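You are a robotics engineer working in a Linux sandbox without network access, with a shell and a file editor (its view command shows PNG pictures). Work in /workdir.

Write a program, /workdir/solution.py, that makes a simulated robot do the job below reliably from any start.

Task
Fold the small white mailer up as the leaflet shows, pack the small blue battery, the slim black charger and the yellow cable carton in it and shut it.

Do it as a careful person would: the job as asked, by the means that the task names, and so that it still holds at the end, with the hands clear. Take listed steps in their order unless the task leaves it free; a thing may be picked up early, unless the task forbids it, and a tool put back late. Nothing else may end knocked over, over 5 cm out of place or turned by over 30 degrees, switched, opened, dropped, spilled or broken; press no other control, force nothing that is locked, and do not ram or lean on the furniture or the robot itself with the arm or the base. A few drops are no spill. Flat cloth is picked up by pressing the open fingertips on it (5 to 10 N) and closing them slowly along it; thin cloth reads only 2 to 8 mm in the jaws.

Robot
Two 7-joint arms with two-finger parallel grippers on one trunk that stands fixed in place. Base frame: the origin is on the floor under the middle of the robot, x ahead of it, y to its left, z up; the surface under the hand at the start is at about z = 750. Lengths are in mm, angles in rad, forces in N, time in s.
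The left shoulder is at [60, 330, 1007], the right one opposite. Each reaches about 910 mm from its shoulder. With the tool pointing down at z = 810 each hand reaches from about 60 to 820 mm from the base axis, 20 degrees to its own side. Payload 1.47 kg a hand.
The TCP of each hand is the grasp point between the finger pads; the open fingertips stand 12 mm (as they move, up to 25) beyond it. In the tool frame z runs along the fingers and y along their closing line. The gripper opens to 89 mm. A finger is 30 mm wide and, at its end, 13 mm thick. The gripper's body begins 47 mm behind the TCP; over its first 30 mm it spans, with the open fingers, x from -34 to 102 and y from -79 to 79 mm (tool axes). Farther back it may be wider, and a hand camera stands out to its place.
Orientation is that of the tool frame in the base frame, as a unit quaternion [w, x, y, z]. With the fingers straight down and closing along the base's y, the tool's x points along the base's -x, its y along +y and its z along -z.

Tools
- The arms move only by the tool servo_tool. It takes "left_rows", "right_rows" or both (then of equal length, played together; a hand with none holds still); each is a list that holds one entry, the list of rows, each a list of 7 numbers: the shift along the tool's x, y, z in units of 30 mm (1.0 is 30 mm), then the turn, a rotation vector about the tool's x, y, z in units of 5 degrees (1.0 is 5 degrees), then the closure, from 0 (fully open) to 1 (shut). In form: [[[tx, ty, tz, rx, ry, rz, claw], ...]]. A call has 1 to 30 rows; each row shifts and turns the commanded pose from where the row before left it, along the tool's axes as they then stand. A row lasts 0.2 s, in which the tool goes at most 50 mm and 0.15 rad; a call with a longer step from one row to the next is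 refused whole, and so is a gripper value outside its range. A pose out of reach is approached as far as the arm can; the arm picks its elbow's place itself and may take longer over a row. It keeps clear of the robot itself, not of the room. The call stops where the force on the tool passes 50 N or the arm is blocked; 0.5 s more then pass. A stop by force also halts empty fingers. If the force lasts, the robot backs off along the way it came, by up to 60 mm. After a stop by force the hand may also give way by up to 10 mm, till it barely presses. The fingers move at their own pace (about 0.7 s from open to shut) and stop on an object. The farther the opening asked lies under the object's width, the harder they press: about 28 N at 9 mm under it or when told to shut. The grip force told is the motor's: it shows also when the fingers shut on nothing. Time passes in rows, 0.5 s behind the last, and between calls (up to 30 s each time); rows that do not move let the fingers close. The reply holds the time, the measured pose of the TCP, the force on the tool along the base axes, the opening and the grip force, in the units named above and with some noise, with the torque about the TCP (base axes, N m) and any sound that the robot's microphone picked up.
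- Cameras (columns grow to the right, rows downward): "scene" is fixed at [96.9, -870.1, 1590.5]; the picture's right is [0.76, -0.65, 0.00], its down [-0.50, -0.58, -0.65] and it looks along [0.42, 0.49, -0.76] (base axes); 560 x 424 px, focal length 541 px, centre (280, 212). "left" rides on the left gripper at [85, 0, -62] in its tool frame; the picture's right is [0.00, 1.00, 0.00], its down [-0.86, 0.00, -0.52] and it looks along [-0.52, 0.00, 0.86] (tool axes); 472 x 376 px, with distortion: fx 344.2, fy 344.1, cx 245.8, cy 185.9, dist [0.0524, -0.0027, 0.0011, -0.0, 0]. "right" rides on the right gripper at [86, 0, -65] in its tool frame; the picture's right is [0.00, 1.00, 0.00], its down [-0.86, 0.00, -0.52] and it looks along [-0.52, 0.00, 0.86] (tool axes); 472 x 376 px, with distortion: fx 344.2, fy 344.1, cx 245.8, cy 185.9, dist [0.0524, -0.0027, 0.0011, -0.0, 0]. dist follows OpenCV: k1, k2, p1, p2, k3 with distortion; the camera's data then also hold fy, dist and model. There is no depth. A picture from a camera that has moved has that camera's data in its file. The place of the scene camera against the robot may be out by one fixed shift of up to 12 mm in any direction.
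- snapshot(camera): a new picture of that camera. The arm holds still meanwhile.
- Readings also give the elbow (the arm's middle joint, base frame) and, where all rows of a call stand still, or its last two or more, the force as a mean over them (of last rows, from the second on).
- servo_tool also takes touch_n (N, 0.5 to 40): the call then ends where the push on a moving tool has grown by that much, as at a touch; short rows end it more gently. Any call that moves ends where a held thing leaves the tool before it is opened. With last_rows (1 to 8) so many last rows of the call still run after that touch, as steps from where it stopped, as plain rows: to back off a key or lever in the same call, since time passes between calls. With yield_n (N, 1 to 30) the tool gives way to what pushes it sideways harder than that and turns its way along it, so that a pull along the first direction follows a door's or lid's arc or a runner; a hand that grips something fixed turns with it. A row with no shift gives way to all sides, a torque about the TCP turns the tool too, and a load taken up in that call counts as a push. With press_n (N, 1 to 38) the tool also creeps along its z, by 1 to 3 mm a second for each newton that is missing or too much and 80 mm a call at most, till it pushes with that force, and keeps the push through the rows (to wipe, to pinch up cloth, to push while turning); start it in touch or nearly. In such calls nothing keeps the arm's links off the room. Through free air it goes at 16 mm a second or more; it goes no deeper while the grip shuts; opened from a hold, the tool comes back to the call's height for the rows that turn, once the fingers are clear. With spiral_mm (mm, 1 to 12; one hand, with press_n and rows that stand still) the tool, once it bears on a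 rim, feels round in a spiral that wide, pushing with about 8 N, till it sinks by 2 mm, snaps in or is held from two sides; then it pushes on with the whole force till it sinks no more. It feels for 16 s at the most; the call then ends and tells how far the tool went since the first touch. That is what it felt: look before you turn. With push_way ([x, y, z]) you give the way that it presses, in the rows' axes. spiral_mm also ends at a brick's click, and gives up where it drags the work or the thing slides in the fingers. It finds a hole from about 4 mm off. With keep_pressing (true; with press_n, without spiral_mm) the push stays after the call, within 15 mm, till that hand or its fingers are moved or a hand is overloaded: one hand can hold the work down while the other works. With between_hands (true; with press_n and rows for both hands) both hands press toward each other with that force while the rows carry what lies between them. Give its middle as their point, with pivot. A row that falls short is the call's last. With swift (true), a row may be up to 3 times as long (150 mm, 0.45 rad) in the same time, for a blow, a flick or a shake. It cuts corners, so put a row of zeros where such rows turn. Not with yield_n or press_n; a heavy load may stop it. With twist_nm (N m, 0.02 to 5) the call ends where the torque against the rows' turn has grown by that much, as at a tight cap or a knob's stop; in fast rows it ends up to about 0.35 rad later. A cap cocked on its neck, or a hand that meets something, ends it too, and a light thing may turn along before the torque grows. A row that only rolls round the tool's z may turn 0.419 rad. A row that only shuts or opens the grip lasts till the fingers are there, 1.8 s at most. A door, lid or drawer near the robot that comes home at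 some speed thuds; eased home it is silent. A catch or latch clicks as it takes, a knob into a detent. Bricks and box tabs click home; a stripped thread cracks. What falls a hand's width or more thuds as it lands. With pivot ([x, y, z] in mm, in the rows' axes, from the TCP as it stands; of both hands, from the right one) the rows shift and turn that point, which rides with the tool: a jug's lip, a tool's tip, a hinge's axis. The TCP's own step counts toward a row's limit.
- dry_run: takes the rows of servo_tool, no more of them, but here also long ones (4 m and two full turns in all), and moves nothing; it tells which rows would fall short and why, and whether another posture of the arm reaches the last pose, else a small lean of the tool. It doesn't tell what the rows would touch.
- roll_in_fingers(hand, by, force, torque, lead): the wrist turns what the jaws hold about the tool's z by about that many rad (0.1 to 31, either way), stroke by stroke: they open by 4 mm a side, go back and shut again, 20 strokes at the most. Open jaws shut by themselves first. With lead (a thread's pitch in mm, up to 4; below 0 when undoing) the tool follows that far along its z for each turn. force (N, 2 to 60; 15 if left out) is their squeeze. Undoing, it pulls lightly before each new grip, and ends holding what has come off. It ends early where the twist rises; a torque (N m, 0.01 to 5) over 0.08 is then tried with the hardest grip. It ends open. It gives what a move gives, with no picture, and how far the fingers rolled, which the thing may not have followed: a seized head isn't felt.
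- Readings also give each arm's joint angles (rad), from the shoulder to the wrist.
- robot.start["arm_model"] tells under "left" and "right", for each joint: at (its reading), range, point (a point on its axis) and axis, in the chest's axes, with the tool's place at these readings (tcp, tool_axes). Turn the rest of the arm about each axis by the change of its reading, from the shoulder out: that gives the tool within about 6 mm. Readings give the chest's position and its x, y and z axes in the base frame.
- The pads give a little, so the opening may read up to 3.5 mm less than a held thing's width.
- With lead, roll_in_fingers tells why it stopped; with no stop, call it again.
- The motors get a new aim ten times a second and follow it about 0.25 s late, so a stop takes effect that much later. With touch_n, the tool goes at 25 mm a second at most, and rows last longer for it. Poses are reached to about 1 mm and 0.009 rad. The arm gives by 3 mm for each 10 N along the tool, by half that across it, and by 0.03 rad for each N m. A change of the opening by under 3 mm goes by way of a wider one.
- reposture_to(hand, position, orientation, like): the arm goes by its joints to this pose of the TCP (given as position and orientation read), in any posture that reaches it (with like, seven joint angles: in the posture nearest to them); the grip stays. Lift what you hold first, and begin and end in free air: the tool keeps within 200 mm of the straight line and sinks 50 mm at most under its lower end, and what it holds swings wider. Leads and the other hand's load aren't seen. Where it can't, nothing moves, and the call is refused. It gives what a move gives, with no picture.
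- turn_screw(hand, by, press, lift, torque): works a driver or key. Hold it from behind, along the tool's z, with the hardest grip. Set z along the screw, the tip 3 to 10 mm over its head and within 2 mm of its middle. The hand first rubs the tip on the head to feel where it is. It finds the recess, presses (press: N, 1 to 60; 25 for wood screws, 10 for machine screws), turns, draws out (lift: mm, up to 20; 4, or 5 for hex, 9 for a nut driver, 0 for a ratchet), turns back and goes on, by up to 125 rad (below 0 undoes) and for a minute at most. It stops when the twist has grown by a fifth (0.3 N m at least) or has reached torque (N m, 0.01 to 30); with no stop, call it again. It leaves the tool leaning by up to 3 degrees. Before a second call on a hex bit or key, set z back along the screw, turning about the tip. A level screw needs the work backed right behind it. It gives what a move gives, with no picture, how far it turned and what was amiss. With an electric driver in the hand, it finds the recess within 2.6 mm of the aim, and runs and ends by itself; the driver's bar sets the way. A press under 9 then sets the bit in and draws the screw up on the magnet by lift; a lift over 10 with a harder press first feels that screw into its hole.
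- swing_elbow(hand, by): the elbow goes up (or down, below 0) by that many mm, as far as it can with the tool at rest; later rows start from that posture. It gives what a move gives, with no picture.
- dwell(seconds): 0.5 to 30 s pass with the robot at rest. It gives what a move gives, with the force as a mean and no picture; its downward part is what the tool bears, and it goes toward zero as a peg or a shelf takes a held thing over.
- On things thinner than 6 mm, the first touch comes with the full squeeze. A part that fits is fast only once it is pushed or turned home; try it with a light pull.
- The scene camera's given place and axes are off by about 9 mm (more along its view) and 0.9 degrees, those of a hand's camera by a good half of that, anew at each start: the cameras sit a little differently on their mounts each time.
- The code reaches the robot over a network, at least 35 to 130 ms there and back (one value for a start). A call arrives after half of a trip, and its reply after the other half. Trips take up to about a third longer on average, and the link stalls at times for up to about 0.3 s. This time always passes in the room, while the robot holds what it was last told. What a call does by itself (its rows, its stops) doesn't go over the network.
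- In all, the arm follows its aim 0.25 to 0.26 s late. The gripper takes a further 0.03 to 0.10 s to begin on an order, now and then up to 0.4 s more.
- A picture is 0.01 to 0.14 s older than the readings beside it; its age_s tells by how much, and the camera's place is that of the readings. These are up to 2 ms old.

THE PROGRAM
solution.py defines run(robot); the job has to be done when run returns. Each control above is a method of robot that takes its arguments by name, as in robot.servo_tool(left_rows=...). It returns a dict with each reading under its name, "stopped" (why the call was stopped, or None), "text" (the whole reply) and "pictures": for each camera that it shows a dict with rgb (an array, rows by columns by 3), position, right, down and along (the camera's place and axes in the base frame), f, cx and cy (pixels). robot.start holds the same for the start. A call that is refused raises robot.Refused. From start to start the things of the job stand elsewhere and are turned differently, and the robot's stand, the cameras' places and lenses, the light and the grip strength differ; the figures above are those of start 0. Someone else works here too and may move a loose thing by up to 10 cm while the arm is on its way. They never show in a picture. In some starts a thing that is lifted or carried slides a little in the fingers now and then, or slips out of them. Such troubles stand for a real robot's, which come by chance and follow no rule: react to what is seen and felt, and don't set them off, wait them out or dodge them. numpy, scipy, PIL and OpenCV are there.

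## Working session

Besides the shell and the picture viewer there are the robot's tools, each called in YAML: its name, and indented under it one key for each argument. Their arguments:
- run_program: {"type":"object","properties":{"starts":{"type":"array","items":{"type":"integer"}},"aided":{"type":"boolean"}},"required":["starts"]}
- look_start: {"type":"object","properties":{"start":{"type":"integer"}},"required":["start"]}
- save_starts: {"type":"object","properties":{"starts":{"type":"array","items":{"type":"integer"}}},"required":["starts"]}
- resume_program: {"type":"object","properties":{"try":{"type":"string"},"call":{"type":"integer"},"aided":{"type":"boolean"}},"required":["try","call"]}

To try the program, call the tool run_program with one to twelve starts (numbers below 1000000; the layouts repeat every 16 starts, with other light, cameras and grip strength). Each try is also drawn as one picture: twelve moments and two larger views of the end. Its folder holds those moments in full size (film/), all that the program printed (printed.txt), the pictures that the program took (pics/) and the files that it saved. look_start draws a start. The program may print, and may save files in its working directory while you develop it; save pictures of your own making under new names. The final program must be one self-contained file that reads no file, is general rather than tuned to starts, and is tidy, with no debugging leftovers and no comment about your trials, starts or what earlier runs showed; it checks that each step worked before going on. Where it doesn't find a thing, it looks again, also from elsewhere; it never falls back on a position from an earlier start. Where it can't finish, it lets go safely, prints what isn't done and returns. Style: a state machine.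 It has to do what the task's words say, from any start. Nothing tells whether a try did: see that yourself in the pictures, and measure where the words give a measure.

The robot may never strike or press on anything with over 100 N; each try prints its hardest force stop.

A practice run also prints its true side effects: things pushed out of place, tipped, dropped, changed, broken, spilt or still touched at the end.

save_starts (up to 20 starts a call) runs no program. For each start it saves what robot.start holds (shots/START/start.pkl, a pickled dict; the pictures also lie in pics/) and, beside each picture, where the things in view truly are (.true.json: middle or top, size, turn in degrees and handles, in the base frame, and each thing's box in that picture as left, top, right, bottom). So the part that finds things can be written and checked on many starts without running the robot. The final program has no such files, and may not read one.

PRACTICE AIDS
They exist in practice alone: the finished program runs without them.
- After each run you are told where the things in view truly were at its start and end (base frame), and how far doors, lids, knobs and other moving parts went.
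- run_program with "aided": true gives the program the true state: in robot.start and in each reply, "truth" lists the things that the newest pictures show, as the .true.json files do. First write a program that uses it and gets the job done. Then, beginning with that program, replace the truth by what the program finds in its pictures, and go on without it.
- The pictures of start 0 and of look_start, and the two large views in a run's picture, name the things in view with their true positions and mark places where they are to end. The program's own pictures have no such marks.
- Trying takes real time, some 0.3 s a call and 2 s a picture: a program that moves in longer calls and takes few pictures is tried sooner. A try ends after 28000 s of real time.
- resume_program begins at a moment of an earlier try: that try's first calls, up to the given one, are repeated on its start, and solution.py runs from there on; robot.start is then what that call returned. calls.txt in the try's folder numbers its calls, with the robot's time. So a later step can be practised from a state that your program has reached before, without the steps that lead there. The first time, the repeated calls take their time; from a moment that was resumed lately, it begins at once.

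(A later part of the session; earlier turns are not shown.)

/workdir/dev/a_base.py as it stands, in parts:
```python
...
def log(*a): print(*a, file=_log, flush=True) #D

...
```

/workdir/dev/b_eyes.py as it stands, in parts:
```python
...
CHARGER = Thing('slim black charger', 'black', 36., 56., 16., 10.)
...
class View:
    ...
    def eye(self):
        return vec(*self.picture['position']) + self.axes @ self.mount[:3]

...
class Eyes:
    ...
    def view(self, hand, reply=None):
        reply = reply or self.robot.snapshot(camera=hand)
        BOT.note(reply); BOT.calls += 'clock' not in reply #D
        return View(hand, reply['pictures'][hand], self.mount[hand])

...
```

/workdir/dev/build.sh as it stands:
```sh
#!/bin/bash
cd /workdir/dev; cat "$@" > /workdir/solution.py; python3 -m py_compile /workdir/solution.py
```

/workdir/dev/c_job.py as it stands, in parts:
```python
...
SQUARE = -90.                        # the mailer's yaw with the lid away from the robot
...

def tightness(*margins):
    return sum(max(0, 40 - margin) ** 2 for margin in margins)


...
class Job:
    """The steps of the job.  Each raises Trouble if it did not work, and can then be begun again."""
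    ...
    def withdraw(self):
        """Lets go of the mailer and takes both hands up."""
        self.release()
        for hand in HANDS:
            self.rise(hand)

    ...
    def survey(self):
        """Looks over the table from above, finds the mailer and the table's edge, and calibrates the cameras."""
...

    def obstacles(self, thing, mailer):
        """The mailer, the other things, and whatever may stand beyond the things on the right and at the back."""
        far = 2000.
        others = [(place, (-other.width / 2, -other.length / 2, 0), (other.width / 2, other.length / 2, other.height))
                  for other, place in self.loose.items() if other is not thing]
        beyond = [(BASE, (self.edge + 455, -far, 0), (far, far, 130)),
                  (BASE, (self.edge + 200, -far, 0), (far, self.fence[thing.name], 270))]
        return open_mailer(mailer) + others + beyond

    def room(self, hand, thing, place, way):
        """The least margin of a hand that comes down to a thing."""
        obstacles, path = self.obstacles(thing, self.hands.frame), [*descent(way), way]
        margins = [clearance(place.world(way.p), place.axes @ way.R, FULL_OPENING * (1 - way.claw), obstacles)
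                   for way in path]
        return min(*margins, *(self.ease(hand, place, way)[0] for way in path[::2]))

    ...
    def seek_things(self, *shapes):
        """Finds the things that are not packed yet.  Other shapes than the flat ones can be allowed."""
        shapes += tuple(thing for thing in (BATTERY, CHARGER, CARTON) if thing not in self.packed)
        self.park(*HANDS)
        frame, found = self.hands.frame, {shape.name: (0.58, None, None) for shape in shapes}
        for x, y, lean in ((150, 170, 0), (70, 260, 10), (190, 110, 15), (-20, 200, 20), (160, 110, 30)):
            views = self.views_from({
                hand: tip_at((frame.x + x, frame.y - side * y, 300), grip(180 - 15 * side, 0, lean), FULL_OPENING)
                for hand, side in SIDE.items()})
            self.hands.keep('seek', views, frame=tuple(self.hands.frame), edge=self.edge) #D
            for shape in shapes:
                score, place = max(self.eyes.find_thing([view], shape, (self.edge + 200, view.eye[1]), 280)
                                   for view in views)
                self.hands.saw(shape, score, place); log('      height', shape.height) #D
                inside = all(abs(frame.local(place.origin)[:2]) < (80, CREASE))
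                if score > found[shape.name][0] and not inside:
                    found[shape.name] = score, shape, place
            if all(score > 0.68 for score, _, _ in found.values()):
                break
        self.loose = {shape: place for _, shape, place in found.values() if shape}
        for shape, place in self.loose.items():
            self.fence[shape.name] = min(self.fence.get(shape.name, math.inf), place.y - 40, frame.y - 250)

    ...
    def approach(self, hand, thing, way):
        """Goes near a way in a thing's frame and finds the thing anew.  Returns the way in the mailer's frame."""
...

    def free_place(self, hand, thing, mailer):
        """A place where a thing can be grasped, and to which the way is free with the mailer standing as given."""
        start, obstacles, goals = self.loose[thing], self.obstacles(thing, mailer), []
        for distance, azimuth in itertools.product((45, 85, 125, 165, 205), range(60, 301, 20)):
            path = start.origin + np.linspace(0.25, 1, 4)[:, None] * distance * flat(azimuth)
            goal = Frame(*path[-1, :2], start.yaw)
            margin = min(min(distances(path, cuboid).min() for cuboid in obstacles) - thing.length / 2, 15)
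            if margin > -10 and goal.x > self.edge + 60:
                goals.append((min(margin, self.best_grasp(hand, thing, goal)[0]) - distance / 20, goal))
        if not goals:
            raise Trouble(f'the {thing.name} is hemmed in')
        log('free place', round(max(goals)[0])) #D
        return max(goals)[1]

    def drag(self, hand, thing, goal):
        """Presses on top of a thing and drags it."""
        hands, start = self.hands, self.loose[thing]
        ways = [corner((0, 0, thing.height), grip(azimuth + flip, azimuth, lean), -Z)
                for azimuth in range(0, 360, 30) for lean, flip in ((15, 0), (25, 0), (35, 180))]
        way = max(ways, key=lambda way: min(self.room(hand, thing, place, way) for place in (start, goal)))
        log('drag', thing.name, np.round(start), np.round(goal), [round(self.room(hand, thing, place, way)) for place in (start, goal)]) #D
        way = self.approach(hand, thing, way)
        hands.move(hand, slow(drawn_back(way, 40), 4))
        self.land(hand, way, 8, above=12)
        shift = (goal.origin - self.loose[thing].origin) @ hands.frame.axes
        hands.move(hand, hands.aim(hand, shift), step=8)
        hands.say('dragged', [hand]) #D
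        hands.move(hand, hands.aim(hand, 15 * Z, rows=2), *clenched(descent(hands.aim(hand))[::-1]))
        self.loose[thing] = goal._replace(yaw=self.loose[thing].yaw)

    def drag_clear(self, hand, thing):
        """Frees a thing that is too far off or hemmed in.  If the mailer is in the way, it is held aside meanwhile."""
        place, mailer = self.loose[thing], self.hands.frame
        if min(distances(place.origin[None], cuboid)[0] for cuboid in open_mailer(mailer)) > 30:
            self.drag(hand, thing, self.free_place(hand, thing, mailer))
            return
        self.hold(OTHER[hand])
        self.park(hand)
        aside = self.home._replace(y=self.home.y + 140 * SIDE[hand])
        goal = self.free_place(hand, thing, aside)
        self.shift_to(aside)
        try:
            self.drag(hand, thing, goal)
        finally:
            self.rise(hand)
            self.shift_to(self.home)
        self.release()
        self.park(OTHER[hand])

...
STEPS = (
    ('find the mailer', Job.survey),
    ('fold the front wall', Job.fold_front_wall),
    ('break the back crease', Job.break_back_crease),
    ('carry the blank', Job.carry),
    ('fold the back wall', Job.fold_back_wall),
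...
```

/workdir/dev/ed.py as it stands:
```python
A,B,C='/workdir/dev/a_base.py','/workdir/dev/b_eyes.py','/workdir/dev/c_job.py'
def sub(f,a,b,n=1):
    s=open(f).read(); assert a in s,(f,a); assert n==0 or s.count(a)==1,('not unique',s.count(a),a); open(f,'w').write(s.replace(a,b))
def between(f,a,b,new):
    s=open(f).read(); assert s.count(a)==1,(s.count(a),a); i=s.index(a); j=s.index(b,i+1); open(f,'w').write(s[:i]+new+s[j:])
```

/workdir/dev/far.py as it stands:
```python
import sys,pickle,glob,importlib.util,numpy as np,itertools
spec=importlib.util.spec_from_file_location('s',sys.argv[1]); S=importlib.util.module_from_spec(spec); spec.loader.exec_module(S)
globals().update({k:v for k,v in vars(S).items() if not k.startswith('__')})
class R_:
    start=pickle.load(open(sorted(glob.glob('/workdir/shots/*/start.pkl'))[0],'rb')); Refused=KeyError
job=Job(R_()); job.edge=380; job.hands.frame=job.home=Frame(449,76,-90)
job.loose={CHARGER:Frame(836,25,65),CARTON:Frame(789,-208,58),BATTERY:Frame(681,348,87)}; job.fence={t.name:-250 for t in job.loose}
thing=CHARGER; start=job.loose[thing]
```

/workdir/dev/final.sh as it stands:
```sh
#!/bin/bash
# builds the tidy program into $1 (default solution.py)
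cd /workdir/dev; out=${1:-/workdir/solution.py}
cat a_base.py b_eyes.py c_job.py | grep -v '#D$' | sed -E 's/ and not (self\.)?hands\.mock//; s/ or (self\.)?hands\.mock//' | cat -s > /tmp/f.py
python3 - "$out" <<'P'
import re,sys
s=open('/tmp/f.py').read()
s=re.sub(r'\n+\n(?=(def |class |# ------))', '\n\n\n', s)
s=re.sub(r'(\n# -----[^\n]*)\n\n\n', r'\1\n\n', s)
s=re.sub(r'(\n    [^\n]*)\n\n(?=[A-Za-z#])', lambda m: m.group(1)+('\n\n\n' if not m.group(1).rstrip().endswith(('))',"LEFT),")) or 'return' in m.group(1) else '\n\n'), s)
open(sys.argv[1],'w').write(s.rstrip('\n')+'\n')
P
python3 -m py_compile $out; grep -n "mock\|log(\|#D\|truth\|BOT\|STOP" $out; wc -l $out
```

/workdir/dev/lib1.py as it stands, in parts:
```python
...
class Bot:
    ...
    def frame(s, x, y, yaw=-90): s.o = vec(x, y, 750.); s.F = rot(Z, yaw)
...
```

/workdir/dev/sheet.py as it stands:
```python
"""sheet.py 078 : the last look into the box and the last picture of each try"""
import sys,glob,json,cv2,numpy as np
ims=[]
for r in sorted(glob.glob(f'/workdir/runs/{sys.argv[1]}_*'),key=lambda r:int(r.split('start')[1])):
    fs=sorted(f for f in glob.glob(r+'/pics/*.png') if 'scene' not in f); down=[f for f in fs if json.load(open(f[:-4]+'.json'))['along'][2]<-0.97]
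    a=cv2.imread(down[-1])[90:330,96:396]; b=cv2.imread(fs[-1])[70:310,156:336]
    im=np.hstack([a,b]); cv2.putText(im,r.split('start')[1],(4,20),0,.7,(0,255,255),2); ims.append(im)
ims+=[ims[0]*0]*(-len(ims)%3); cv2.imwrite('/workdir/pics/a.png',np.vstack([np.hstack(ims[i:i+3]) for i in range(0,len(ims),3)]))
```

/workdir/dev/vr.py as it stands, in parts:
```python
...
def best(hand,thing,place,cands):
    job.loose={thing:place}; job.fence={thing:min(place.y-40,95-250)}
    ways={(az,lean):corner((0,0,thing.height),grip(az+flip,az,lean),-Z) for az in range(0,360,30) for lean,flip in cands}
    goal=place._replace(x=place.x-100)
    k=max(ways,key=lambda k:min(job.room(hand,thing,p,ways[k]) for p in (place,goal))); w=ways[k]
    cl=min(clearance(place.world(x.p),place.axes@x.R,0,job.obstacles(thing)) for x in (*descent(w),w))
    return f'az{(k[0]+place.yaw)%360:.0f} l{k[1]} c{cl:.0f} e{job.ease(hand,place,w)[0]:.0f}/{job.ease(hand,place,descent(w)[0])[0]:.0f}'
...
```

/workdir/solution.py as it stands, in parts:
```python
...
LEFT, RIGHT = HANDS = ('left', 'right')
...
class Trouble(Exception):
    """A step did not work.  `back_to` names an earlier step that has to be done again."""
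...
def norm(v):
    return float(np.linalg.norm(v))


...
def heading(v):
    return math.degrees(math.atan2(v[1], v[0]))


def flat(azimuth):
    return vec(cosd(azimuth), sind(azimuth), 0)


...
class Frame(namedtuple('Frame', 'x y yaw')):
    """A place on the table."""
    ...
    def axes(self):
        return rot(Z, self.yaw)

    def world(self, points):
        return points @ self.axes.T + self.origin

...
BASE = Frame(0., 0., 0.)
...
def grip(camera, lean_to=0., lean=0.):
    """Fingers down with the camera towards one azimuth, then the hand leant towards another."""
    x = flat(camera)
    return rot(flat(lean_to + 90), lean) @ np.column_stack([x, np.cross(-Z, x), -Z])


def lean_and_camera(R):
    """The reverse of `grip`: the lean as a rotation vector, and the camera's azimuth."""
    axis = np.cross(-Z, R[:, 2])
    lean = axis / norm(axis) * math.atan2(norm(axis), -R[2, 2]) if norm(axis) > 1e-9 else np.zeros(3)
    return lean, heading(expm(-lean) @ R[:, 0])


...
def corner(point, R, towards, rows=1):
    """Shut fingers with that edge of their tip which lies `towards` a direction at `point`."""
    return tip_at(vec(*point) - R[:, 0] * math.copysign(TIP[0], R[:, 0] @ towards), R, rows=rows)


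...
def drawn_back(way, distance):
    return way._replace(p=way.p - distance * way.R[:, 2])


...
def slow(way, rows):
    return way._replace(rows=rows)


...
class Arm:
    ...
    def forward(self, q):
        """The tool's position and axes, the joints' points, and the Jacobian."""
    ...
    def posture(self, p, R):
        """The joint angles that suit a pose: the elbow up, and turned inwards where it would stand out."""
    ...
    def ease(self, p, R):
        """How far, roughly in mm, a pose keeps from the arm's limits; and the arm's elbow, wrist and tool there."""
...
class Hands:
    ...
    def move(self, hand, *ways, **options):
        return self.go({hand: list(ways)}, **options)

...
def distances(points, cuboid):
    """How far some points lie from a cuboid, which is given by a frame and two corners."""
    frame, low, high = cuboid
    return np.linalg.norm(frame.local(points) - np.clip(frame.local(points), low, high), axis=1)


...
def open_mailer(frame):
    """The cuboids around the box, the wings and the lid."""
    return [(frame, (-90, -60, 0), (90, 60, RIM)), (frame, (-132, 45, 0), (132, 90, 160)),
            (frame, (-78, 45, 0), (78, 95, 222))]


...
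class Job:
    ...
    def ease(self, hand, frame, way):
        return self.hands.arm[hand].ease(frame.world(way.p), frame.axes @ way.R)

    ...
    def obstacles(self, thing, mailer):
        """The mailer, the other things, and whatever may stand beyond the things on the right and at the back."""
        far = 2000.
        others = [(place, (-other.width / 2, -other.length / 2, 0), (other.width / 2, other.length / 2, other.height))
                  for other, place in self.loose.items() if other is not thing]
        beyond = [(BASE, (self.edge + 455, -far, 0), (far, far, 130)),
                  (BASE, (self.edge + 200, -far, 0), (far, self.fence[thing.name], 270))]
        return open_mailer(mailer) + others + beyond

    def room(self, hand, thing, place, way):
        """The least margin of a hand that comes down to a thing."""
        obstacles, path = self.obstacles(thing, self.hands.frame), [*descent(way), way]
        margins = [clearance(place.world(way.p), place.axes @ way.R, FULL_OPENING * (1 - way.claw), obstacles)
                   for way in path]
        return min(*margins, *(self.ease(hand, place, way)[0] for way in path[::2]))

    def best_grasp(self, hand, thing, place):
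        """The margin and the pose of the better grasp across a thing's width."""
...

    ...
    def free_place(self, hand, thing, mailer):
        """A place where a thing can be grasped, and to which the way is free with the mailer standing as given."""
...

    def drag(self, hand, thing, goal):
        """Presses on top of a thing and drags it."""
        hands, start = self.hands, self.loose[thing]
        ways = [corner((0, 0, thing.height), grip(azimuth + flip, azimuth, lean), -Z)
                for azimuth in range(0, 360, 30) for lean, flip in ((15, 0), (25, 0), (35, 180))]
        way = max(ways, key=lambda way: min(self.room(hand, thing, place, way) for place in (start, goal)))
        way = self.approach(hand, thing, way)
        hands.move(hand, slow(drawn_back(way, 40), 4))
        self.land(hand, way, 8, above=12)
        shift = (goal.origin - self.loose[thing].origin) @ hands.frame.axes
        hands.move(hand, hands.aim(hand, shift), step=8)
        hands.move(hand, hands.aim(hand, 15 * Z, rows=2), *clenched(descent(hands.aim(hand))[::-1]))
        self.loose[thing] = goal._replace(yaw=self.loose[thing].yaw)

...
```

```bash
cd /workdir && PYTHONPATH=dev python3 - <<'E'
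from ed import *
sub(C,'''        beyond = [(BASE, (self.edge + 455, -far, 0), (far, far, 130)),''','''        beyond = [(BASE, (max(self.edge + 455, self.loose[thing].x + 35), -far, 0), (far, far, 130)),''')
sub(C,'''        return min(*margins, *(self.ease(hand, place, way)[0] for way in path[::2]))
''','''        (high, _), (low, arm) = (self.ease(hand, place, way) for way in path[::2])
        forearm = min(distances(np.linspace(*arm[:2], 9), cuboid).min() for cuboid in open_mailer(self.hands.frame))
        return min(*margins, high, low, forearm - 50)
''')
sub(C,'''        """The least margin of a hand that comes down to a thing."""''','''        """The least margin of a hand that comes down to a thing, and of its arm."""''')
sub(C,'''        ways = [corner((0, 0, thing.height), grip(azimuth + flip, azimuth, lean), -Z)
                for azimuth in range(0, 360, 30) for lean, flip in ((15, 0), (25, 0), (35, 180))]
        way = max(ways, key=lambda way: min(self.room(hand, thing, place, way) for place in (start, goal)))
''','''        way = self.best_press(hand, thing, start, goal)
''')
sub(C,'''    def drag(self, hand, thing, goal):''','''    def best_press(self, hand, thing, *places):
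        """The pose for dragging a thing between places.  The hand leans far only if it has no room otherwise."""
        options = []
        for lean, flip in ((15, 0), (25, 0), (35, 180), (45, 180), (55, 180), (65, 180)):
            for azimuth in range(0, 360, 30 if lean < 40 else 15):
                way = corner((0, 0, thing.height), grip(azimuth + flip, azimuth, lean), -Z)
                options.append((min(self.room(hand, thing, place, way) for place in places), way))
            margin, way = max(options, key=lambda option: option[0])
            if lean > 30 and margin > 5:
                break
        return way

    def drag(self, hand, thing, goal):''')
E
dev/final.sh; cp solution.py dev/cand.py; cp dev/final_v4.py solution.py
sed -n '/^def search/,/^class /p' dev/b_eyes.py | head -48
cat > dev/far2.py <<'E'
exec(open('/workdir/dev/far.py').read())
import time
for y in (250,120,25,-100,-250,-400):
    row=[]
    for x in (800,836,865,895):
        job.loose={CHARGER:Frame(x,y,65)}; start=job.loose[thing]; job.fence={thing.name:min(y-40,-174)}
        hand=LEFT if y>job.hands.frame.y else RIGHT; t=time.process_time()
        try: goal=job.free_place(hand,thing,job.hands.frame)
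        except Trouble: row.append('hemmed'); continue
        w=job.best_press(hand,thing,start,goal); R=start.axes@w.R
        arm=job.hands.arm[hand]; q=arm.posture(start.world(w.p),R); at,_,P,_=arm.forward(q)
        row.append('%d: lean%d az%d room %d/%d reach%d err%.0f q5=%.2f g%d %.0fs'%(x,np.degrees(norm(lean_and_camera(R)[0])),heading(-R[:,2])%360,job.room(hand,thing,start,w),job.room(hand,thing,goal,w),norm(P[5]-P[0]),norm(at-start.world(w.p)),q[5],job.best_grasp(hand,thing,goal)[0],time.process_time()-t))
    print('y',y,*row,sep='\n   ')
E
python3 dev/far2.py dev/cand.py
```

```text
1805 /workdir/solution.py
def search(views, images, outlines, middle, span, yaws, cell, ring):
    """Lays a thing's silhouette on the table at all places and yaws, and returns the best score and place.

    `images(view)` gives the evidence for lying inside the silhouette and in a ring around it.
    """
    reach = max(np.abs(outline[:, :2]).max() for outline in outlines)
    half, cells = int((1.5 * reach + 40 + ring) / cell), int(span / cell)
    maps = [[view.plan(image, middle, half + cells, cell) for image in images(view)] for view in views]
    disc = cv2.getStructuringElement(cv2.MORPH_ELLIPSE, (2 * round(ring / cell) + 1,) * 2)
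    best = (-math.inf, None)
    for yaw in yaws:
        frame, scores = Frame(*middle[:2], yaw), 0.
        for view, (within, around) in zip(views, maps):
            inside = np.zeros((2 * half + 1,) * 2, np.uint8)
            for outline in outlines:
                points = (view.on_table(frame.world(outline)) - frame.origin)[:, 1::-1] / cell + half
                cv2.fillPoly(inside, [np.round(8 * points).astype(np.int32)], 1, shift=3)
            for image, shape in ((within, inside), (around, cv2.dilate(inside, disc) - inside)):
                weights = shape.astype(np.float32) / max(1, int(shape.sum()))
                scores = scores + cv2.matchTemplate(image, weights, cv2.TM_CCORR) / (2 * len(views))
        index = np.unravel_index(scores.argmax(), scores.shape)
        if scores[index] > best[0]:
            best = float(scores[index]), Frame(*(vec(*middle[:2]) + (vec(*index) - cells) * cell), yaw)
    return best


class Eyes:
y
   250
   800: lean25 az155 room 11/46 reach581 err0 q5=0.51 g25 6s
   836: lean25 az155 room 11/60 reach616 err0 q5=0.63 g20 6s
   865: lean45 az155 room 16/31 reach600 err0 q5=0.27 g21 5s
   895: lean45 az155 room 15/11 reach624 err0 q5=0.34 g19 6s
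y
   120
   800: lean25 az155 room 8/38 reach601 err0 q5=0.54 g21 4s
   836: lean45 az140 room 9/54 reach600 err0 q5=0.36 g14 5s
   865: lean45 az140 room 15/46 reach623 err0 q5=0.43 g14 5s
   895: lean65 az140 room 6/67 reach633 err0 q5=0.46 g19 9s
y
   25
   800: lean35 az185 room 0/10 reach627 err0 q5=0.51 g12 8s
   836: lean44 az185 room 3/2 reach636 err0 q5=0.39 g18 9s
   865: lean55 az185 room -14/-16 reach646 err0 q5=0.33 g0 9s
   895: lean64 az185 room -90/-40 reach648 err16 q5=0.25 g9 9s
y
   -100
   800: lean25 az155 room 8/10 reach631 err0 q5=0.86 g6 4s
   836: lean35 az155 room 0/9 reach640 err0 q5=0.81 g6 10s
   865: lean45 az170 room 4/-8 reach628 err0 q5=0.45 g6 8s
   895: lean44 az185 room -17/-17 reach640 err0 q5=0.32 g6 9s
y
   -250
   800: lean45 az140 room 7/25 reach578 err0 q5=0.68 g27 6s
   836: lean45 az140 room 7/9 reach608 err0 q5=0.72 g22 5s
   865: lean45 az140 room 7/32 reach632 err0 q5=0.78 g15 6s
   895: lean55 az155 room -7/7 reach625 err0 q5=0.49 g28 9s
y
   -400
   800: lean45 az140 room 7/55 reach561 err0 q5=0.48 g32 6s
   836: lean45 az140 room 7/61 reach590 err0 q5=0.51 g20 6s
   865: lean45 az140 room 7/82 reach614 err0 q5=0.56 g21 5s
   895: lean55 az140 room 10/57 reach629 err0 q5=0.59 g14 6s
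```

```bash
cd /workdir && PYTHONPATH=dev python3 - <<'E'
from ed import *
sub(C,'''if lean > 30 and margin > 5:''','''if lean > 30 and margin > 0:''')
sub(C,'''        for x, y, lean in ((150, 170, 0), (70, 260, 10), (190, 110, 15), (-20, 200, 20), (160, 110, 30)):
''','''        for x, y, lean, depth in ((150, 170, 0, 200), (70, 260, 10, 200), (190, 110, 15, 245),
                                  (-20, 200, 20, 200), (160, 110, 30, 200)):
''')
sub(C,'''(self.edge + 200, view.eye[1]), 280)''','''(self.edge + depth, view.eye[1]), 280)''')
E
cat > dev/x6.py <<'E'


def run(robot):
    job = Job(robot); hands = job.hands
    for h in HANDS: job.eyes.view(h)
    job.edge = 380; hands.frame = Frame(449, 76, SQUARE); job.home = Frame(450, 76, SQUARE)
    job.angles = {'front': 86., 'back': 86., 'lid': 1., **{f'{h} {n}': 90. for h in HANDS for n in ('outer', 'top', 'inner', 'front ear', 'back ear')}}
    job.withdraw(); job.survey()
    for name, step, *a in STEPS[9:11]:
        log('==', name)
        for _ in range(3):
            try:
                if job.lost: job.survey()
                step(job, *a); break
            except (Trouble, robot.Refused) as trouble:
                print('TROUBLE', name, trouble); log('TROUBLE', trouble); job.loose = {}; job.withdraw()
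        else: return
    print('DONE')
E
dev/build.sh a_base.py b_eyes.py c_job.py x6.py; python3 -c "import ast;ast.parse(open('solution.py').read())"
```

```text
(no output)
```

resume_program:
  try: "093_start214"
  call: 216
  aided: true

```text
start 214: the program ran to its end; ended at 723 s after 115 calls; force stops 0; side effects: none; picture: runs/094_start214/film.png
truly, at the start (base frame, mm): small white mailer middle [571.0, 96.0, 751.0], turned -50.0 degrees; small blue battery middle [681.0, 348.0, 759.0], turned 177.0 degrees; small white mailer inside top [574.0, 98.0, 753.0], turned -50.0 degrees; slim black charger middle [795.0, -64.0, 758.0], turned -29.0 degrees; yellow cable carton middle [789.0, -208.0, 758.0], turned -32.0 degrees; small white mailer right front ear middle [578.0, -39.0, 751.0], turned to -0.0 degrees (shut 90.0, open 0.0); small white mailer left inner wall middle [449.0, 240.0, 751.0], turned to -0.0 degrees (shut 90.0, open 0.0); small white mailer left wall top middle [471.0, 214.0, 751.0], turned to -0.0 degrees (shut 90.0, open 0.0); small white mailer front wall middle [508.0, 42.0, 751.0], turned to 0.0 degrees (shut 90.0, open 0.0); small white mailer left outer wall middle [493.0, 187.0, 751.0], turned to -0.0 degrees (shut 90.0, open 0.0); small white mailer left front ear middle [439.0, 125.0, 751.0], turned to -0.0 degrees (shut 90.0, open 0.0); small white mailer left back ear middle [564.0, 230.0, 751.0], turned to 0.0 degrees (shut 90.0, open 0.0); small white mailer right outer wall middle [649.0, 4.0, 751.0], turned to -0.0 degrees (shut 90.0, open 0.0); small white mailer right wall top middle [671.0, -22.0, 751.0], turned to -0.0 degrees (shut 90.0, open 0.0); red switch of the socket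 block middle [530.0, 455.0, 778.0], turned to -12.0 degrees (shut -12.0, open 12.0); small white mailer right inner wall middle [693.0, -48.0, 751.0], turned to -0.0 degrees (shut 90.0, open 0.0)
truly, at the end (base frame, mm): small white mailer middle [421.0, 101.0, 751.0], turned -117.0 degrees; small blue battery middle [681.0, 348.0, 759.0], turned 177.0 degrees; small white mailer inside top [425.0, 99.0, 753.0], turned -117.0 degrees; slim black charger middle [446.0, 150.0, 761.0], turned -118.0 degrees; yellow cable carton middle [402.0, 59.0, 761.0], turned -116.0 degrees; small white mailer tuck flap middle [479.0, 72.0, 942.0], turned to 1.0 degrees (shut 90.0, open 0.0); small white mailer lid middle [475.0, 74.0, 864.0], turned to 1.3 degrees (shut 90.0, open 0.0); small white mailer left lid wing middle [520.0, 164.0, 864.0], turned to 1.2 degrees (shut 90.0, open 0.0); small white mailer right lid wing middle [430.0, -15.0, 864.0], turned to 1.5 degrees (shut 90.0, open 0.0); small white mailer left wall top middle [459.0, 177.0, 815.0], turned to 85.7 degrees (shut 90.0, open 0.0); small white mailer right wall top middle [383.0, 25.0, 814.0], turned to 93.8 degrees (shut 90.0, open 0.0); small white mailer back wall middle [470.0, 77.0, 783.0], turned to 84.8 degrees (shut 90.0, open 0.0); small white mailer left inner wall middle [458.0, 174.0, 784.0], turned to 93.6 degrees (shut 90.0, open 0.0); small white mailer left back ear middle [487.0, 163.0, 783.0], turned to 89.4 degrees (shut 90.0, open 0.0); small white mailer front wall middle [373.0, 125.0, 783.0], turned to 85.3 degrees (shut 90.0, open 0.0); small white mailer left outer wall middle [461.0, 180.0, 783.0], turned to 89.5 degrees (shut 90.0, open 0.0)
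truly, parts that move: small white mailer right front ear turns from 90 (shut) to 0 (open) degrees: -0 at the start, -29 to 172 on the way, 89.4 at the end; small white mailer left inner wall turns from 90 (shut) to 0 (open) degrees: -0 at the start, -0 to 108.1 on the way, 93.6 at the end; small white mailer left wall top turns from 90 (shut) to 0 (open) degrees: -0 at the start, -0 to 93.3 on the way, 85.7 at the end; small white mailer front wall turns from 90 (shut) to 0 (open) degrees: 0 at the start, 0 to 147.7 on the way, 85.3 at the end; small white mailer left outer wall turns from 90 (shut) to 0 (open) degrees: -0 at the start, -0 to 90.7 on the way, 89.5 at the end; small white mailer left front ear turns from 90 (shut) to 0 (open) degrees: -0 at the start, -29 to 172 on the way, 89.4 at the end; small white mailer left back ear turns from 90 (shut) to 0 (open) degrees: 0 at the start, -35.5 to 172 on the way, 89.4 at the end; small white mailer right outer wall turns from 90 (shut) to 0 (open) degrees: -0 at the start, -0.1 to 90.7 on the way, 89.5 at the end
TROUBLE pack the charger the mailer is not where it was
DONE
```

```bash
cd /workdir && cp dev/final_v4.py solution.py; cut -c1-170 runs/094_start214/log.txt | grep -v "height\|look share" | sed 's/ [lr][a-z][a-z]=[0-9]*//g' | head -50
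```

```text
edge 380 {'left': [0.0, 0.0, 0.0, 0.0, 0.0, 0.0], 'right': [0.0, 0.0, 0.0, 0.0, 0.0, 0.0]}
== pack the charger
   [22] saw small blue battery 0.85 [676.0, 350.0, -3.0] err -5 2 0
   [22] saw slim black charger 0.82 [835.0, 30.0, 154.0] err -1 5 -0
   [22] saw yellow cable carton 0.89 [793.0, -202.0, 148.0] err 4 6 0
free place 7
drag slim black charger [835.  30. 154.] [670.  30. 154.] [10, -25]
   [27] saw slim black charger 0.83 [833.0, 20.0, 156.0] err -3 -5 1
[33] dragged t=520 r(40 236 27)F(-0 2 10) bw=85 fw=85 M(-12 -30 1) y-24 t0
grasp slim black charger 16 -114
   [38] saw slim black charger 0.83 [669.0, 38.0, 159.0] err -3 5 4
[41] gripped t=534 r(37 222 7)F(-0 0 -1)w36.2 bw=85 fw=85 M(-12 -30 1) y-24 t0
TROUBLE the mailer is not where it was
edge 380 {'left': [0.0, 0.0, 0.0, 0.0, 0.0, 0.0], 'right': [0.0, 0.0, 0.0, 0.0, 0.0, 0.0]}
   POSTURE [   4.   -3.    0.  112.   -0.   71. -181.] [  68.   -8.  -61.  112.   -7.   71. -176.]
   [70] saw slim black charger 0.64 [664.0, 35.0, -4.0] err -3 2 16
   [70] saw slim black charger 0.70 [658.0, 30.0, 164.0] err -9 -3 4
   [70] saw small blue battery 0.85 [676.0, 350.0, -2.0] err -5 2 2
   [70] saw slim black charger 0.82 [671.0, 37.0, 162.0] err 4 4 3
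   [70] saw yellow cable carton 0.85 [794.0, -201.0, 150.0] err 5 7 2
   ELBOW [ 157.  515. 1222.]
grasp slim black charger 8 -108
   [75] saw slim black charger 0.83 [663.0, 37.0, 158.0] err -4 4 -2
[78] gripped t=626 r(-44 251 6)F(0 -0 -0)w36.0 bw=85 fw=85 M(4 5 1) y-1 t0
[83] down t=641 r(-17 5 10)F(0 -0 -1)w36.0 bw=85 fw=85 M(4 5 1) y-1 t0
   [86] saw slim black charger 0.91 [450.0, 153.0, 66.0] err 7 5 1
packed [-54.   2.   2.]
== pack the cable carton
   POSTURE [ -89.  -31.   80.  112.   32.   73. -214.] [ -85.   20.   99.  113.  -22.   69. -173.]
   POSTURE [ -52.   -6.   54.  112.    5.   72. -191.] [ -89.   24.  105.  111.  -24.   76. -168.]
   POSTURE [   4.   -4.    0.  112.    0.   71. -181.] [  66.   -7.  -59.  112.   -6.   72. -176.]
   POSTURE [   4.   -1.    0.  110.   -0.   72. -183.] [  88.  -10.  -80.  110.  -10.   72. -175.]
free place 7
drag yellow cable carton [ 794. -201.  150.] [712. -58. 150.] [15, -2]
   [95] saw yellow cable carton 0.93 [785.0, -208.0, 150.0] err -4 -0 2
[101] dragged t=688 r(25 345 26)F(1 3 8) bw=85 M(6 -0 1) y-1 t0
grasp yellow cable carton 17 -120
   [104] saw yellow cable carton 0.94 [710.0, -54.0, 150.0] err -2 4 1
[107] gripped t=700 r(17 328 5)F(-0 0 0)w39.9 bw=85 M(6 -0 1) y-1 t0
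[112] down t=716 r(14 3 10)F(-0 -0 0)w39.9 bw=85 fw=85 M(6 -0 1) y-1 t0
   [115] saw yellow cable carton 0.90 [408.0, 63.0, 64.0] err 6 4 0
packed [46.  5.  1.]
```

```bash
cd /workdir && PYTHONPATH=dev python3 - <<'E'
from ed import *
between(C,'''    def free_place(self, hand, thing, mailer):''','''        way = self.approach(hand, thing, way)
        hands.move(hand, slow(drawn_back(way, 40), 4))''','''    def free_places(self, hand, thing, mailer):
        """Rated places where a thing can be grasped, and to which the way is free with the mailer standing as given."""
        start, obstacles, goals = self.loose[thing], self.obstacles(thing, mailer), []
        for distance, azimuth in itertools.product((45, 85, 125, 165, 205), range(60, 301, 20)):
            path = start.origin + np.linspace(0.25, 1, 4)[:, None] * distance * flat(azimuth)
            goal = Frame(*path[-1, :2], start.yaw)
            margin = min(min(distances(path, cuboid).min() for cuboid in obstacles) - thing.length / 2, 15)
            if margin > -10 and goal.x > self.edge + 60:
                goals.append((min(margin, self.best_grasp(hand, thing, goal)[0]) - distance / 20, goal))
        if not goals:
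            raise Trouble(f'the {thing.name} is hemmed in')
        return best(goals, 12)

    def plan_drag(self, hand, thing, goals):
        """Chooses a goal and a pose on top of a thing for which the arm has room.  To reach far, the hand leans far."""
        def rating(place, lean, way):
            margin = self.room(hand, thing, place, way)
            return min(3 * margin, margin / 2, 10) - lean / 10

        poses = [(lean, corner((0, 0, thing.height), grip(azimuth + 180 * (lean > 30), azimuth, lean), -Z))
                 for lean in range(15, 66, 10) for azimuth in range(0, 360, 20)]
        poses = best([(rating(self.loose[thing], *pose), *pose) for pose in poses], 10)
        return best([(merit + min(first, rating(goal, lean, way)), goal, way)
                     for merit, goal in goals for first, lean, way in poses], 1)[0][1:]

    def drag(self, hand, thing, goals):
        """Presses on top of a thing and drags it to one of some places."""
        hands, (goal, way) = self.hands, self.plan_drag(hand, thing, goals)
        log('drag', thing.name, np.round(self.loose[thing]), np.round(goal), 'lean', round(math.degrees(norm(lean_and_camera(way.R)[0]))), [round(self.room(hand, thing, place, way)) for place in (self.loose[thing], goal)]) #D
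''')
sub(C,'''self.drag(hand, thing, self.free_place(hand, thing, mailer))''','''self.drag(hand, thing, self.free_places(hand, thing, mailer))''')
sub(C,'''        goal = self.free_place(hand, thing, aside)''','''        goals = self.free_places(hand, thing, aside)''')
sub(C,'''            self.drag(hand, thing, goal)
''','''            self.drag(hand, thing, goals)
''')
sub(C,'''def tightness(*margins):''','''def best(options, count):
    """Those options which begin with the highest ratings."""
    return sorted(options, key=lambda option: -option[0])[:count]


def tightness(*margins):''')
E
grep -n "\bbest\b" dev/*.py | grep "^dev/[abc]_\(base\|eyes\|job\).py" | cut -c1-110; sed -n '/    def drag(self/,/    def drag_clear/p' dev/c_job.py | grep -v '#D$'; dev/final.sh; cp solution.py dev/cand.py; cp dev/final_v4.py solution.py
cat > dev/far2.py <<'E'
exec(open('/workdir/dev/far.py').read())
import time
def show(job,thing):
    start=job.loose[thing]; hand=LEFT if start.y>job.hands.frame.y else RIGHT; t=time.process_time()
    try: goal,w=job.plan_drag(hand,thing,job.free_places(hand,thing,job.hands.frame))
    except Trouble: return 'hemmed'
    R=start.axes@w.R
    return '(%d,%d)->(%d,%d) lean%.0f az%d room %d/%d g%d %.0fs'%(*start[:2],*goal[:2],np.degrees(norm(lean_and_camera(R)[0])),heading(-R[:,2])%360,job.room(hand,thing,start,w),job.room(hand,thing,goal,w),job.best_grasp(hand,thing,goal)[0],time.process_time()-t)
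for x,y in ((835,30),(795,-64),(865,25),(880,-40),(800,70),(800,100),(860,110),(780,400),(730,-300)):
    job.loose[thing]=Frame(x,y,154); job.fence={thing.name:min(y-40,-250)}; print(show(job,thing))
E
python3 dev/far2.py dev/cand.py
```

```text
dev/b_eyes.py:151:    """Lays a thing's silhouette on the table at all places and yaws, and returns the best s
dev/b_eyes.py:159:    best = (-math.inf, None)
dev/b_eyes.py:171:        if scores[index] > best[0]:
dev/b_eyes.py:172:            best = float(scores[index]), Frame(*(vec(*middle[:2]) + (vec(*index) - cells) * 
dev/b_eyes.py:173:    return best
dev/c_job.py:102:def best(options, count):
dev/c_job.py:381:        """Takes one hand over the spot that it is to hold, and the other to where it sees th
dev/c_job.py:817:        return best(goals, 12)
dev/c_job.py:827:        poses = best([(rating(self.loose[thing], *pose), *pose) for pose in poses], 10)
dev/c_job.py:828:        return best([(merit + min(first, rating(goal, lean, way)), goal, way)
    def drag(self, hand, thing, goals):
        """Presses on top of a thing and drags it to one of some places."""
        hands, (goal, way) = self.hands, self.plan_drag(hand, thing, goals)
        way = self.approach(hand, thing, way)
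        hands.move(hand, slow(drawn_back(way, 40), 4))
        self.land(hand, way, 8, above=12)
        shift = (goal.origin - self.loose[thing].origin) @ hands.frame.axes
        hands.move(hand, hands.aim(hand, shift), step=8)
        hands.move(hand, hands.aim(hand, 15 * Z, rows=2), *clenched(descent(hands.aim(hand))[::-1]))
        self.loose[thing] = goal._replace(yaw=self.loose[thing].yaw)

    def drag_clear(self, hand, thing):
1810 /workdir/solution.py
(835,30)->(677,-101) lean65 az214 room -1/4 g17 10s
(795,-64)->(715,-93) lean25 az174 room 17/18 g19 11s
(865,25)->(738,-81) lean55 az214 room -6/-3 g-4 12s
(880,-40)->(724,-96) lean45 az214 room -6/-2 g11 11s
(800,70)->(673,-36) lean55 az234 room 3/3 g39 12s
(800,100)->(704,180) lean65 az134 room 20/40 g16 14s
(860,110)->(702,241) lean55 az134 room 15/33 g33 14s
(780,400)->(737,415) lean25 az154 room 30/34 g19 12s
(730,-300)->(650,-270) lean25 az114 room 17/47 g28 10s
```

```bash
cd /workdir && PYTHONPATH=dev python3 - <<'E'
from ed import *
sub(C,'def best(options, count):','def top_rated(options, count):')
sub(C,'return best(goals, 12)','return top_rated(goals, 12)')
sub(C,'poses = best([','poses = top_rated([')
sub(C,'''        return best([(merit + min(first, rating(goal, lean, way)), goal, way)
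                     for merit, goal in goals for first, lean, way in poses], 1)[0][1:]
''','''        options = [(merit + min(first, rating(goal, lean, way)), goal, way)
                   for merit, goal in goals for first, lean, way in poses]
        return max(options, key=lambda option: option[0])[1:]
''')
sub(C,'margin / 2, 10) - lean / 10','margin / 2, 10) - lean / 4')
sub(C,'for azimuth in range(0, 360, 20)]','for azimuth in range(0, 360, 15)]')
E
dev/final.sh; cp solution.py dev/cand.py; python3 dev/far2.py dev/cand.py; dev/build.sh a_base.py b_eyes.py c_job.py x6.py
```

```text
1811 /workdir/solution.py
(835,30)->(679,-26) lean55 az228 room 7/23 g30 11s
(795,-64)->(715,-93) lean25 az183 room 20/37 g19 12s
(865,25)->(738,-81) lean55 az214 room -6/-3 g-4 10s
(880,-40)->(724,-96) lean45 az214 room -6/-2 g11 12s
(800,70)->(673,-36) lean45 az228 room 3/24 g39 12s
(800,100)->(704,180) lean25 az154 room 5/14 g16 13s
(860,110)->(702,241) lean45 az139 room 14/50 g33 13s
(780,400)->(737,415) lean15 az169 room 23/30 g19 13s
(730,-300)->(650,-270) lean25 az109 room 19/48 g28 10s
```

resume_program:
  try: "093_start214"
  call: 216
  aided: true

```text
start 214: the program ran to its end; ended at 673 s after 92 calls; force stops 0; side effects: none; picture: runs/095_start214/film.png
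truly, at the start (base frame, mm): small white mailer middle [571.0, 96.0, 751.0], turned -50.0 degrees; small blue battery middle [681.0, 348.0, 759.0], turned 177.0 degrees; small white mailer inside top [574.0, 98.0, 753.0], turned -50.0 degrees; slim black charger middle [795.0, -64.0, 758.0], turned -29.0 degrees; yellow cable carton middle [789.0, -208.0, 758.0], turned -32.0 degrees; small white mailer right front ear middle [578.0, -39.0, 751.0], turned to -0.0 degrees (shut 90.0, open 0.0); small white mailer left inner wall middle [449.0, 240.0, 751.0], turned to -0.0 degrees (shut 90.0, open 0.0); small white mailer left wall top middle [471.0, 214.0, 751.0], turned to -0.0 degrees (shut 90.0, open 0.0); small white mailer front wall middle [508.0, 42.0, 751.0], turned to 0.0 degrees (shut 90.0, open 0.0); small white mailer left outer wall middle [493.0, 187.0, 751.0], turned to -0.0 degrees (shut 90.0, open 0.0); small white mailer left front ear middle [439.0, 125.0, 751.0], turned to -0.0 degrees (shut 90.0, open 0.0); small white mailer left back ear middle [564.0, 230.0, 751.0], turned to 0.0 degrees (shut 90.0, open 0.0); small white mailer right outer wall middle [649.0, 4.0, 751.0], turned to -0.0 degrees (shut 90.0, open 0.0); small white mailer right wall top middle [671.0, -22.0, 751.0], turned to -0.0 degrees (shut 90.0, open 0.0); red switch of the socket block middle [530.0, 455.0, 778.0], turned to -12.0 degrees (shut -12.0, open 12.0); small white mailer right inner wall middle [693.0, -48.0, 751.0], turned to -0.0 degrees (shut 90.0, open 0.0)
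truly, at the end (base frame, mm): small white mailer middle [450.0, 83.0, 751.0], turned -92.0 degrees; small blue battery middle [681.0, 348.0, 759.0], turned 177.0 degrees; small white mailer inside top [454.0, 83.0, 753.0], turned -92.0 degrees; slim black charger middle [455.0, 136.0, 761.0], turned -92.0 degrees; yellow cable carton middle [451.0, 38.0, 761.0], turned -91.0 degrees; small white mailer tuck flap middle [516.0, 81.0, 942.0], turned to 1.0 degrees (shut 90.0, open 0.0); small white mailer lid middle [511.0, 81.0, 864.0], turned to 0.7 degrees (shut 90.0, open 0.0); small white mailer right lid wing middle [507.0, -19.0, 864.0], turned to 0.0 degrees (shut 90.0, open 0.0); small white mailer left lid wing middle [514.0, 181.0, 864.0], turned to 1.2 degrees (shut 90.0, open 0.0); small white mailer right wall top middle [447.0, -2.0, 814.0], turned to 93.8 degrees (shut 90.0, open 0.0); small white mailer left wall top middle [453.0, 168.0, 815.0], turned to 85.7 degrees (shut 90.0, open 0.0); small white mailer back wall middle [504.0, 81.0, 783.0], turned to 84.8 degrees (shut 90.0, open 0.0); small white mailer front wall middle [396.0, 85.0, 783.0], turned to 85.3 degrees (shut 90.0, open 0.0); small white mailer right inner wall middle [447.0, 2.0, 783.0], turned to 85.5 degrees (shut 90.0, open 0.0); small white mailer right back ear middle [478.0, -3.0, 783.0], turned to 89.4 degrees (shut 90.0, open 0.0); small white mailer right outer wall middle [447.0, -5.0, 783.0], turned to 89.5 degrees (shut 90.0, open 0.0)
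truly, parts that move: small white mailer right front ear turns from 90 (shut) to 0 (open) degrees: -0 at the start, -0 to 89.4 on the way, 89.4 at the end; small white mailer left inner wall turns from 90 (shut) to 0 (open) degrees: -0 at the start, -0 to 93.6 on the way, 93.6 at the end; small white mailer left wall top turns from 90 (shut) to 0 (open) degrees: -0 at the start, -0 to 85.7 on the way, 85.7 at the end; small white mailer front wall turns from 90 (shut) to 0 (open) degrees: 0 at the start, 0 to 85.3 on the way, 85.3 at the end; small white mailer left outer wall turns from 90 (shut) to 0 (open) degrees: -0 at the start, -0 to 89.5 on the way, 89.5 at the end; small white mailer left front ear turns from 90 (shut) to 0 (open) degrees: -0 at the start, -0 to 89.4 on the way, 89.4 at the end; small white mailer left back ear turns from 90 (shut) to 0 (open) degrees: 0 at the start, 0 to 89.4 on the way, 89.4 at the end; small white mailer right outer wall turns from 90 (shut) to 0 (open) degrees: -0 at the start, -0 to 89.5 on the way, 89.5 at the end
TROUBLE pack the charger there is no room to grasp the slim black charger
DONE
```

```bash
cd /workdir && cp dev/final_v4.py solution.py; cut -c1-170 runs/095_start214/log.txt | grep -v "height\|look share\|POSTURE" | sed 's/ [lr][a-z][a-z]=[0-9]*//g' | head -40
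```

```text
edge 380 {'left': [0.0, 0.0, 0.0, 0.0, 0.0, 0.0], 'right': [0.0, 0.0, 0.0, 0.0, 0.0, 0.0]}
== pack the charger
   [22] saw small blue battery 0.85 [676.0, 350.0, -3.0] err -5 2 0
   [22] saw slim black charger 0.82 [836.0, 32.0, 156.0] err 0 7 1
   [22] saw yellow cable carton 0.84 [794.0, -202.0, 148.0] err 5 6 0
drag slim black charger [836.  32. 156.] [710. -74. 156.] lean 45 [2, 1]
   [28] saw slim black charger 0.86 [834.0, 22.0, 153.0] err -2 -3 -2
[34] dragged t=522 r(143 275 27)F(-2 1 10) bw=85 M(6 0 1) y1 t0
grasp slim black charger -21 -117
TROUBLE there is no room to grasp the slim black charger
   [42] saw slim black charger 0.70 [704.0, -67.0, 164.0] err -3 6 8
   [42] saw slim black charger 0.44 [691.0, -77.0, 52.0] err -16 -4 78
   [42] saw small blue battery 0.85 [675.0, 350.0, -2.0] err -6 2 2
   [42] saw slim black charger 0.84 [710.0, -67.0, 154.0] err 3 6 -0
   [42] saw yellow cable carton 0.89 [793.0, -202.0, 148.0] err 4 6 0
drag slim black charger [710. -67. 154.] [702. -22. 154.] lean 15 [18, 28]
   [45] saw slim black charger 0.85 [707.0, -68.0, 160.0] err 0 5 6
[51] dragged t=565 r(92 271 20)F(1 0 5) bw=85 M(6 0 1) y1 t0
grasp slim black charger 5 -110
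   [56] saw slim black charger 0.84 [696.0, -24.0, 156.0] err -4 4 1
[59] gripped t=583 r(98 250 6)F(-0 0 -0)w36.0 bw=85 fw=85 M(6 0 1) y1 t0
[64] down t=599 r(-18 3 9)F(-0 0 0)w36.0 bw=85 fw=85 M(4 0 1) y0 t0
   [67] saw slim black charger 0.88 [457.0, 140.0, 87.0] err 4 5 -1
packed [-52.   3.  -1.]
== pack the cable carton
drag yellow cable carton [ 793. -202.  148.] [730. -94. 148.] lean 35 [-2, 27]
   [72] saw yellow cable carton 0.93 [784.0, -209.0, 148.0] err -5 -1 0
[78] dragged t=638 r(186 293 24)F(2 2 9) M(5 -3 1) y-0 t0
grasp yellow cable carton 11 -122
   [81] saw yellow cable carton 0.96 [730.0, -89.0, 148.0] err -2 5 -0
[84] gripped t=649 r(169 280 5)F(0 -0 -0)w39.9 M(5 -3 1) y-0 t0
[89] down t=664 r(15 2 8)F(-0 -1 -1)w39.9 bw=85 fw=85 M(5 -3 1) y-0 t0
   [92] saw yellow cable carton 0.90 [454.0, 43.0, 88.0] err 3 5 -0
packed [46.  2.  0.]
```

```bash
cd /workdir && PYTHONPATH=dev python3 - <<'E'
from ed import *
sub(C,'def obstacles(self, thing, mailer):','def obstacles(self, thing, place, mailer):')
sub(C,'''        others = [(place, (-other.width / 2, -other.length / 2, 0), (other.width / 2, other.length / 2, other.height))
                  for other, place in self.loose.items() if other is not thing]''','''        others = [(frame, (-other.width / 2, -other.length / 2, 0), (other.width / 2, other.length / 2, other.height))
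                  for other, frame in self.loose.items() if other is not thing]''')
sub(C,'max(self.edge + 455, self.loose[thing].x + 35)','max(self.edge + 455, place.x + 35)')
sub(C,'self.obstacles(thing, self.hands.frame), [*descent','self.obstacles(thing, place, self.hands.frame), [*descent')
sub(C,'''        start, obstacles, goals = self.loose[thing], self.obstacles(thing, mailer), []
''','''        start, goals = self.loose[thing], []
        obstacles = self.obstacles(thing, start, mailer)
''')
E
grep -c "obstacles(" dev/c_job.py; dev/final.sh; awk 'length>120' solution.py; python3 dev/lint.py solution.py; cp solution.py dev/cand.py; python3 dev/far2.py dev/cand.py; cp solution.py dev/final_v5.py; python3 dev/sheet.py 093
```

```text
3
1812 /workdir/solution.py
(835,30)->(679,-26) lean55 az228 room 7/23 g30 8s
(795,-64)->(715,-93) lean25 az183 room 20/37 g19 8s
(865,25)->(738,-81) lean55 az214 room -6/-3 g-4 8s
(880,-40)->(724,-96) lean45 az214 room -6/-2 g11 8s
(800,70)->(673,-36) lean45 az228 room 3/24 g39 9s
(800,100)->(704,180) lean25 az154 room 5/14 g16 9s
(860,110)->(702,241) lean45 az139 room 14/50 g33 8s
(780,400)->(737,415) lean15 az169 room 23/30 g19 10s
(730,-300)->(650,-270) lean25 az109 room 19/48 g28 8s
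```

View /workdir/pics/a.png

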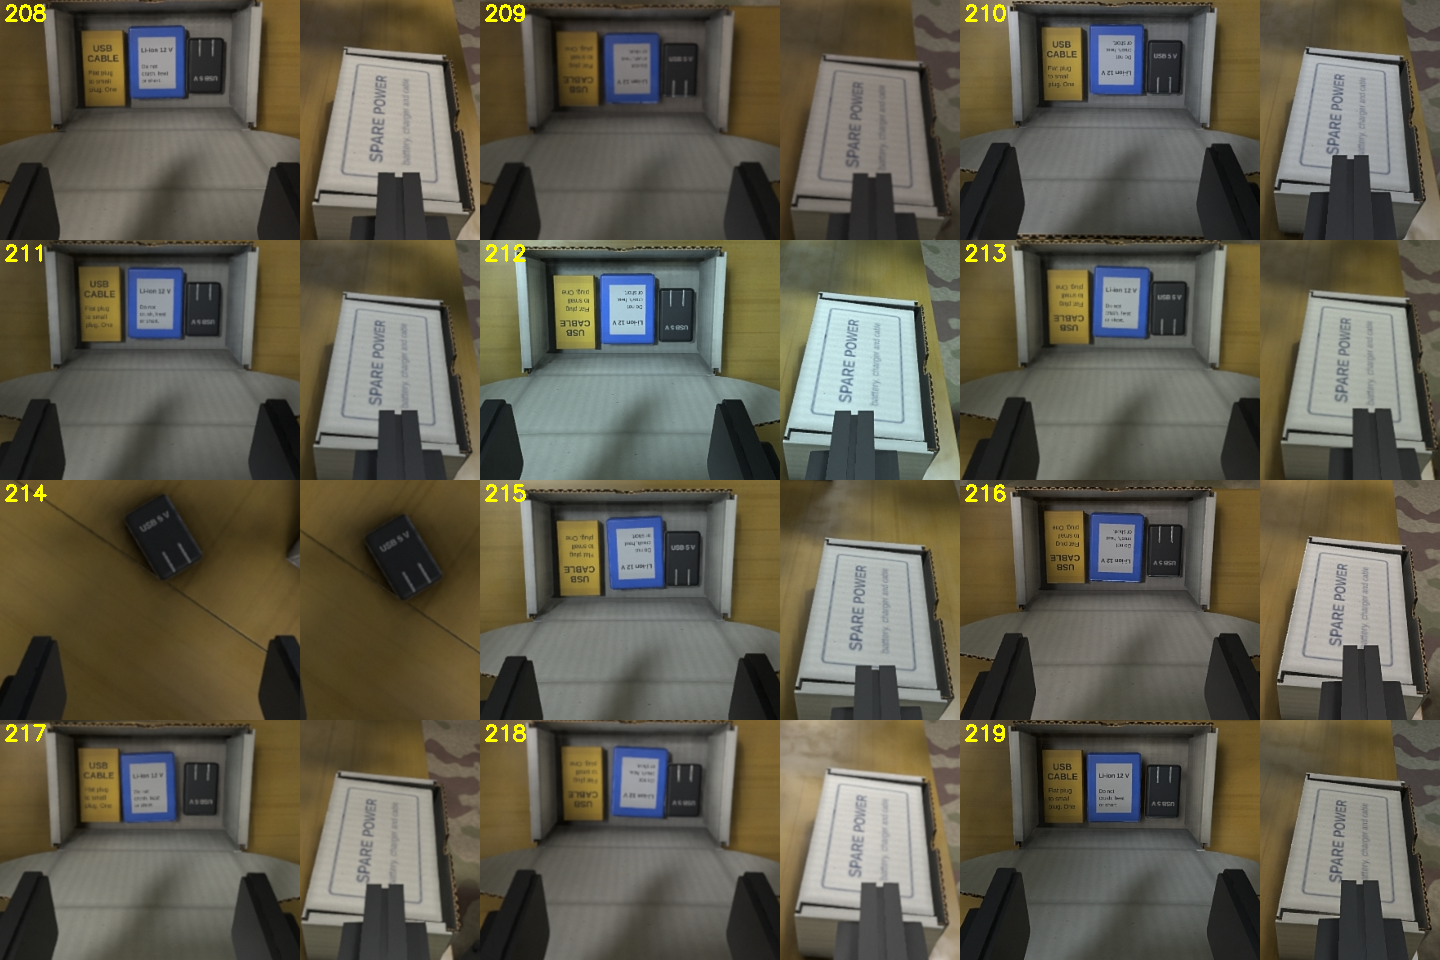

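```bash
cd /workdir; cmp solution.py dev/final_v5.py && echo ok
```

```text
ok
```

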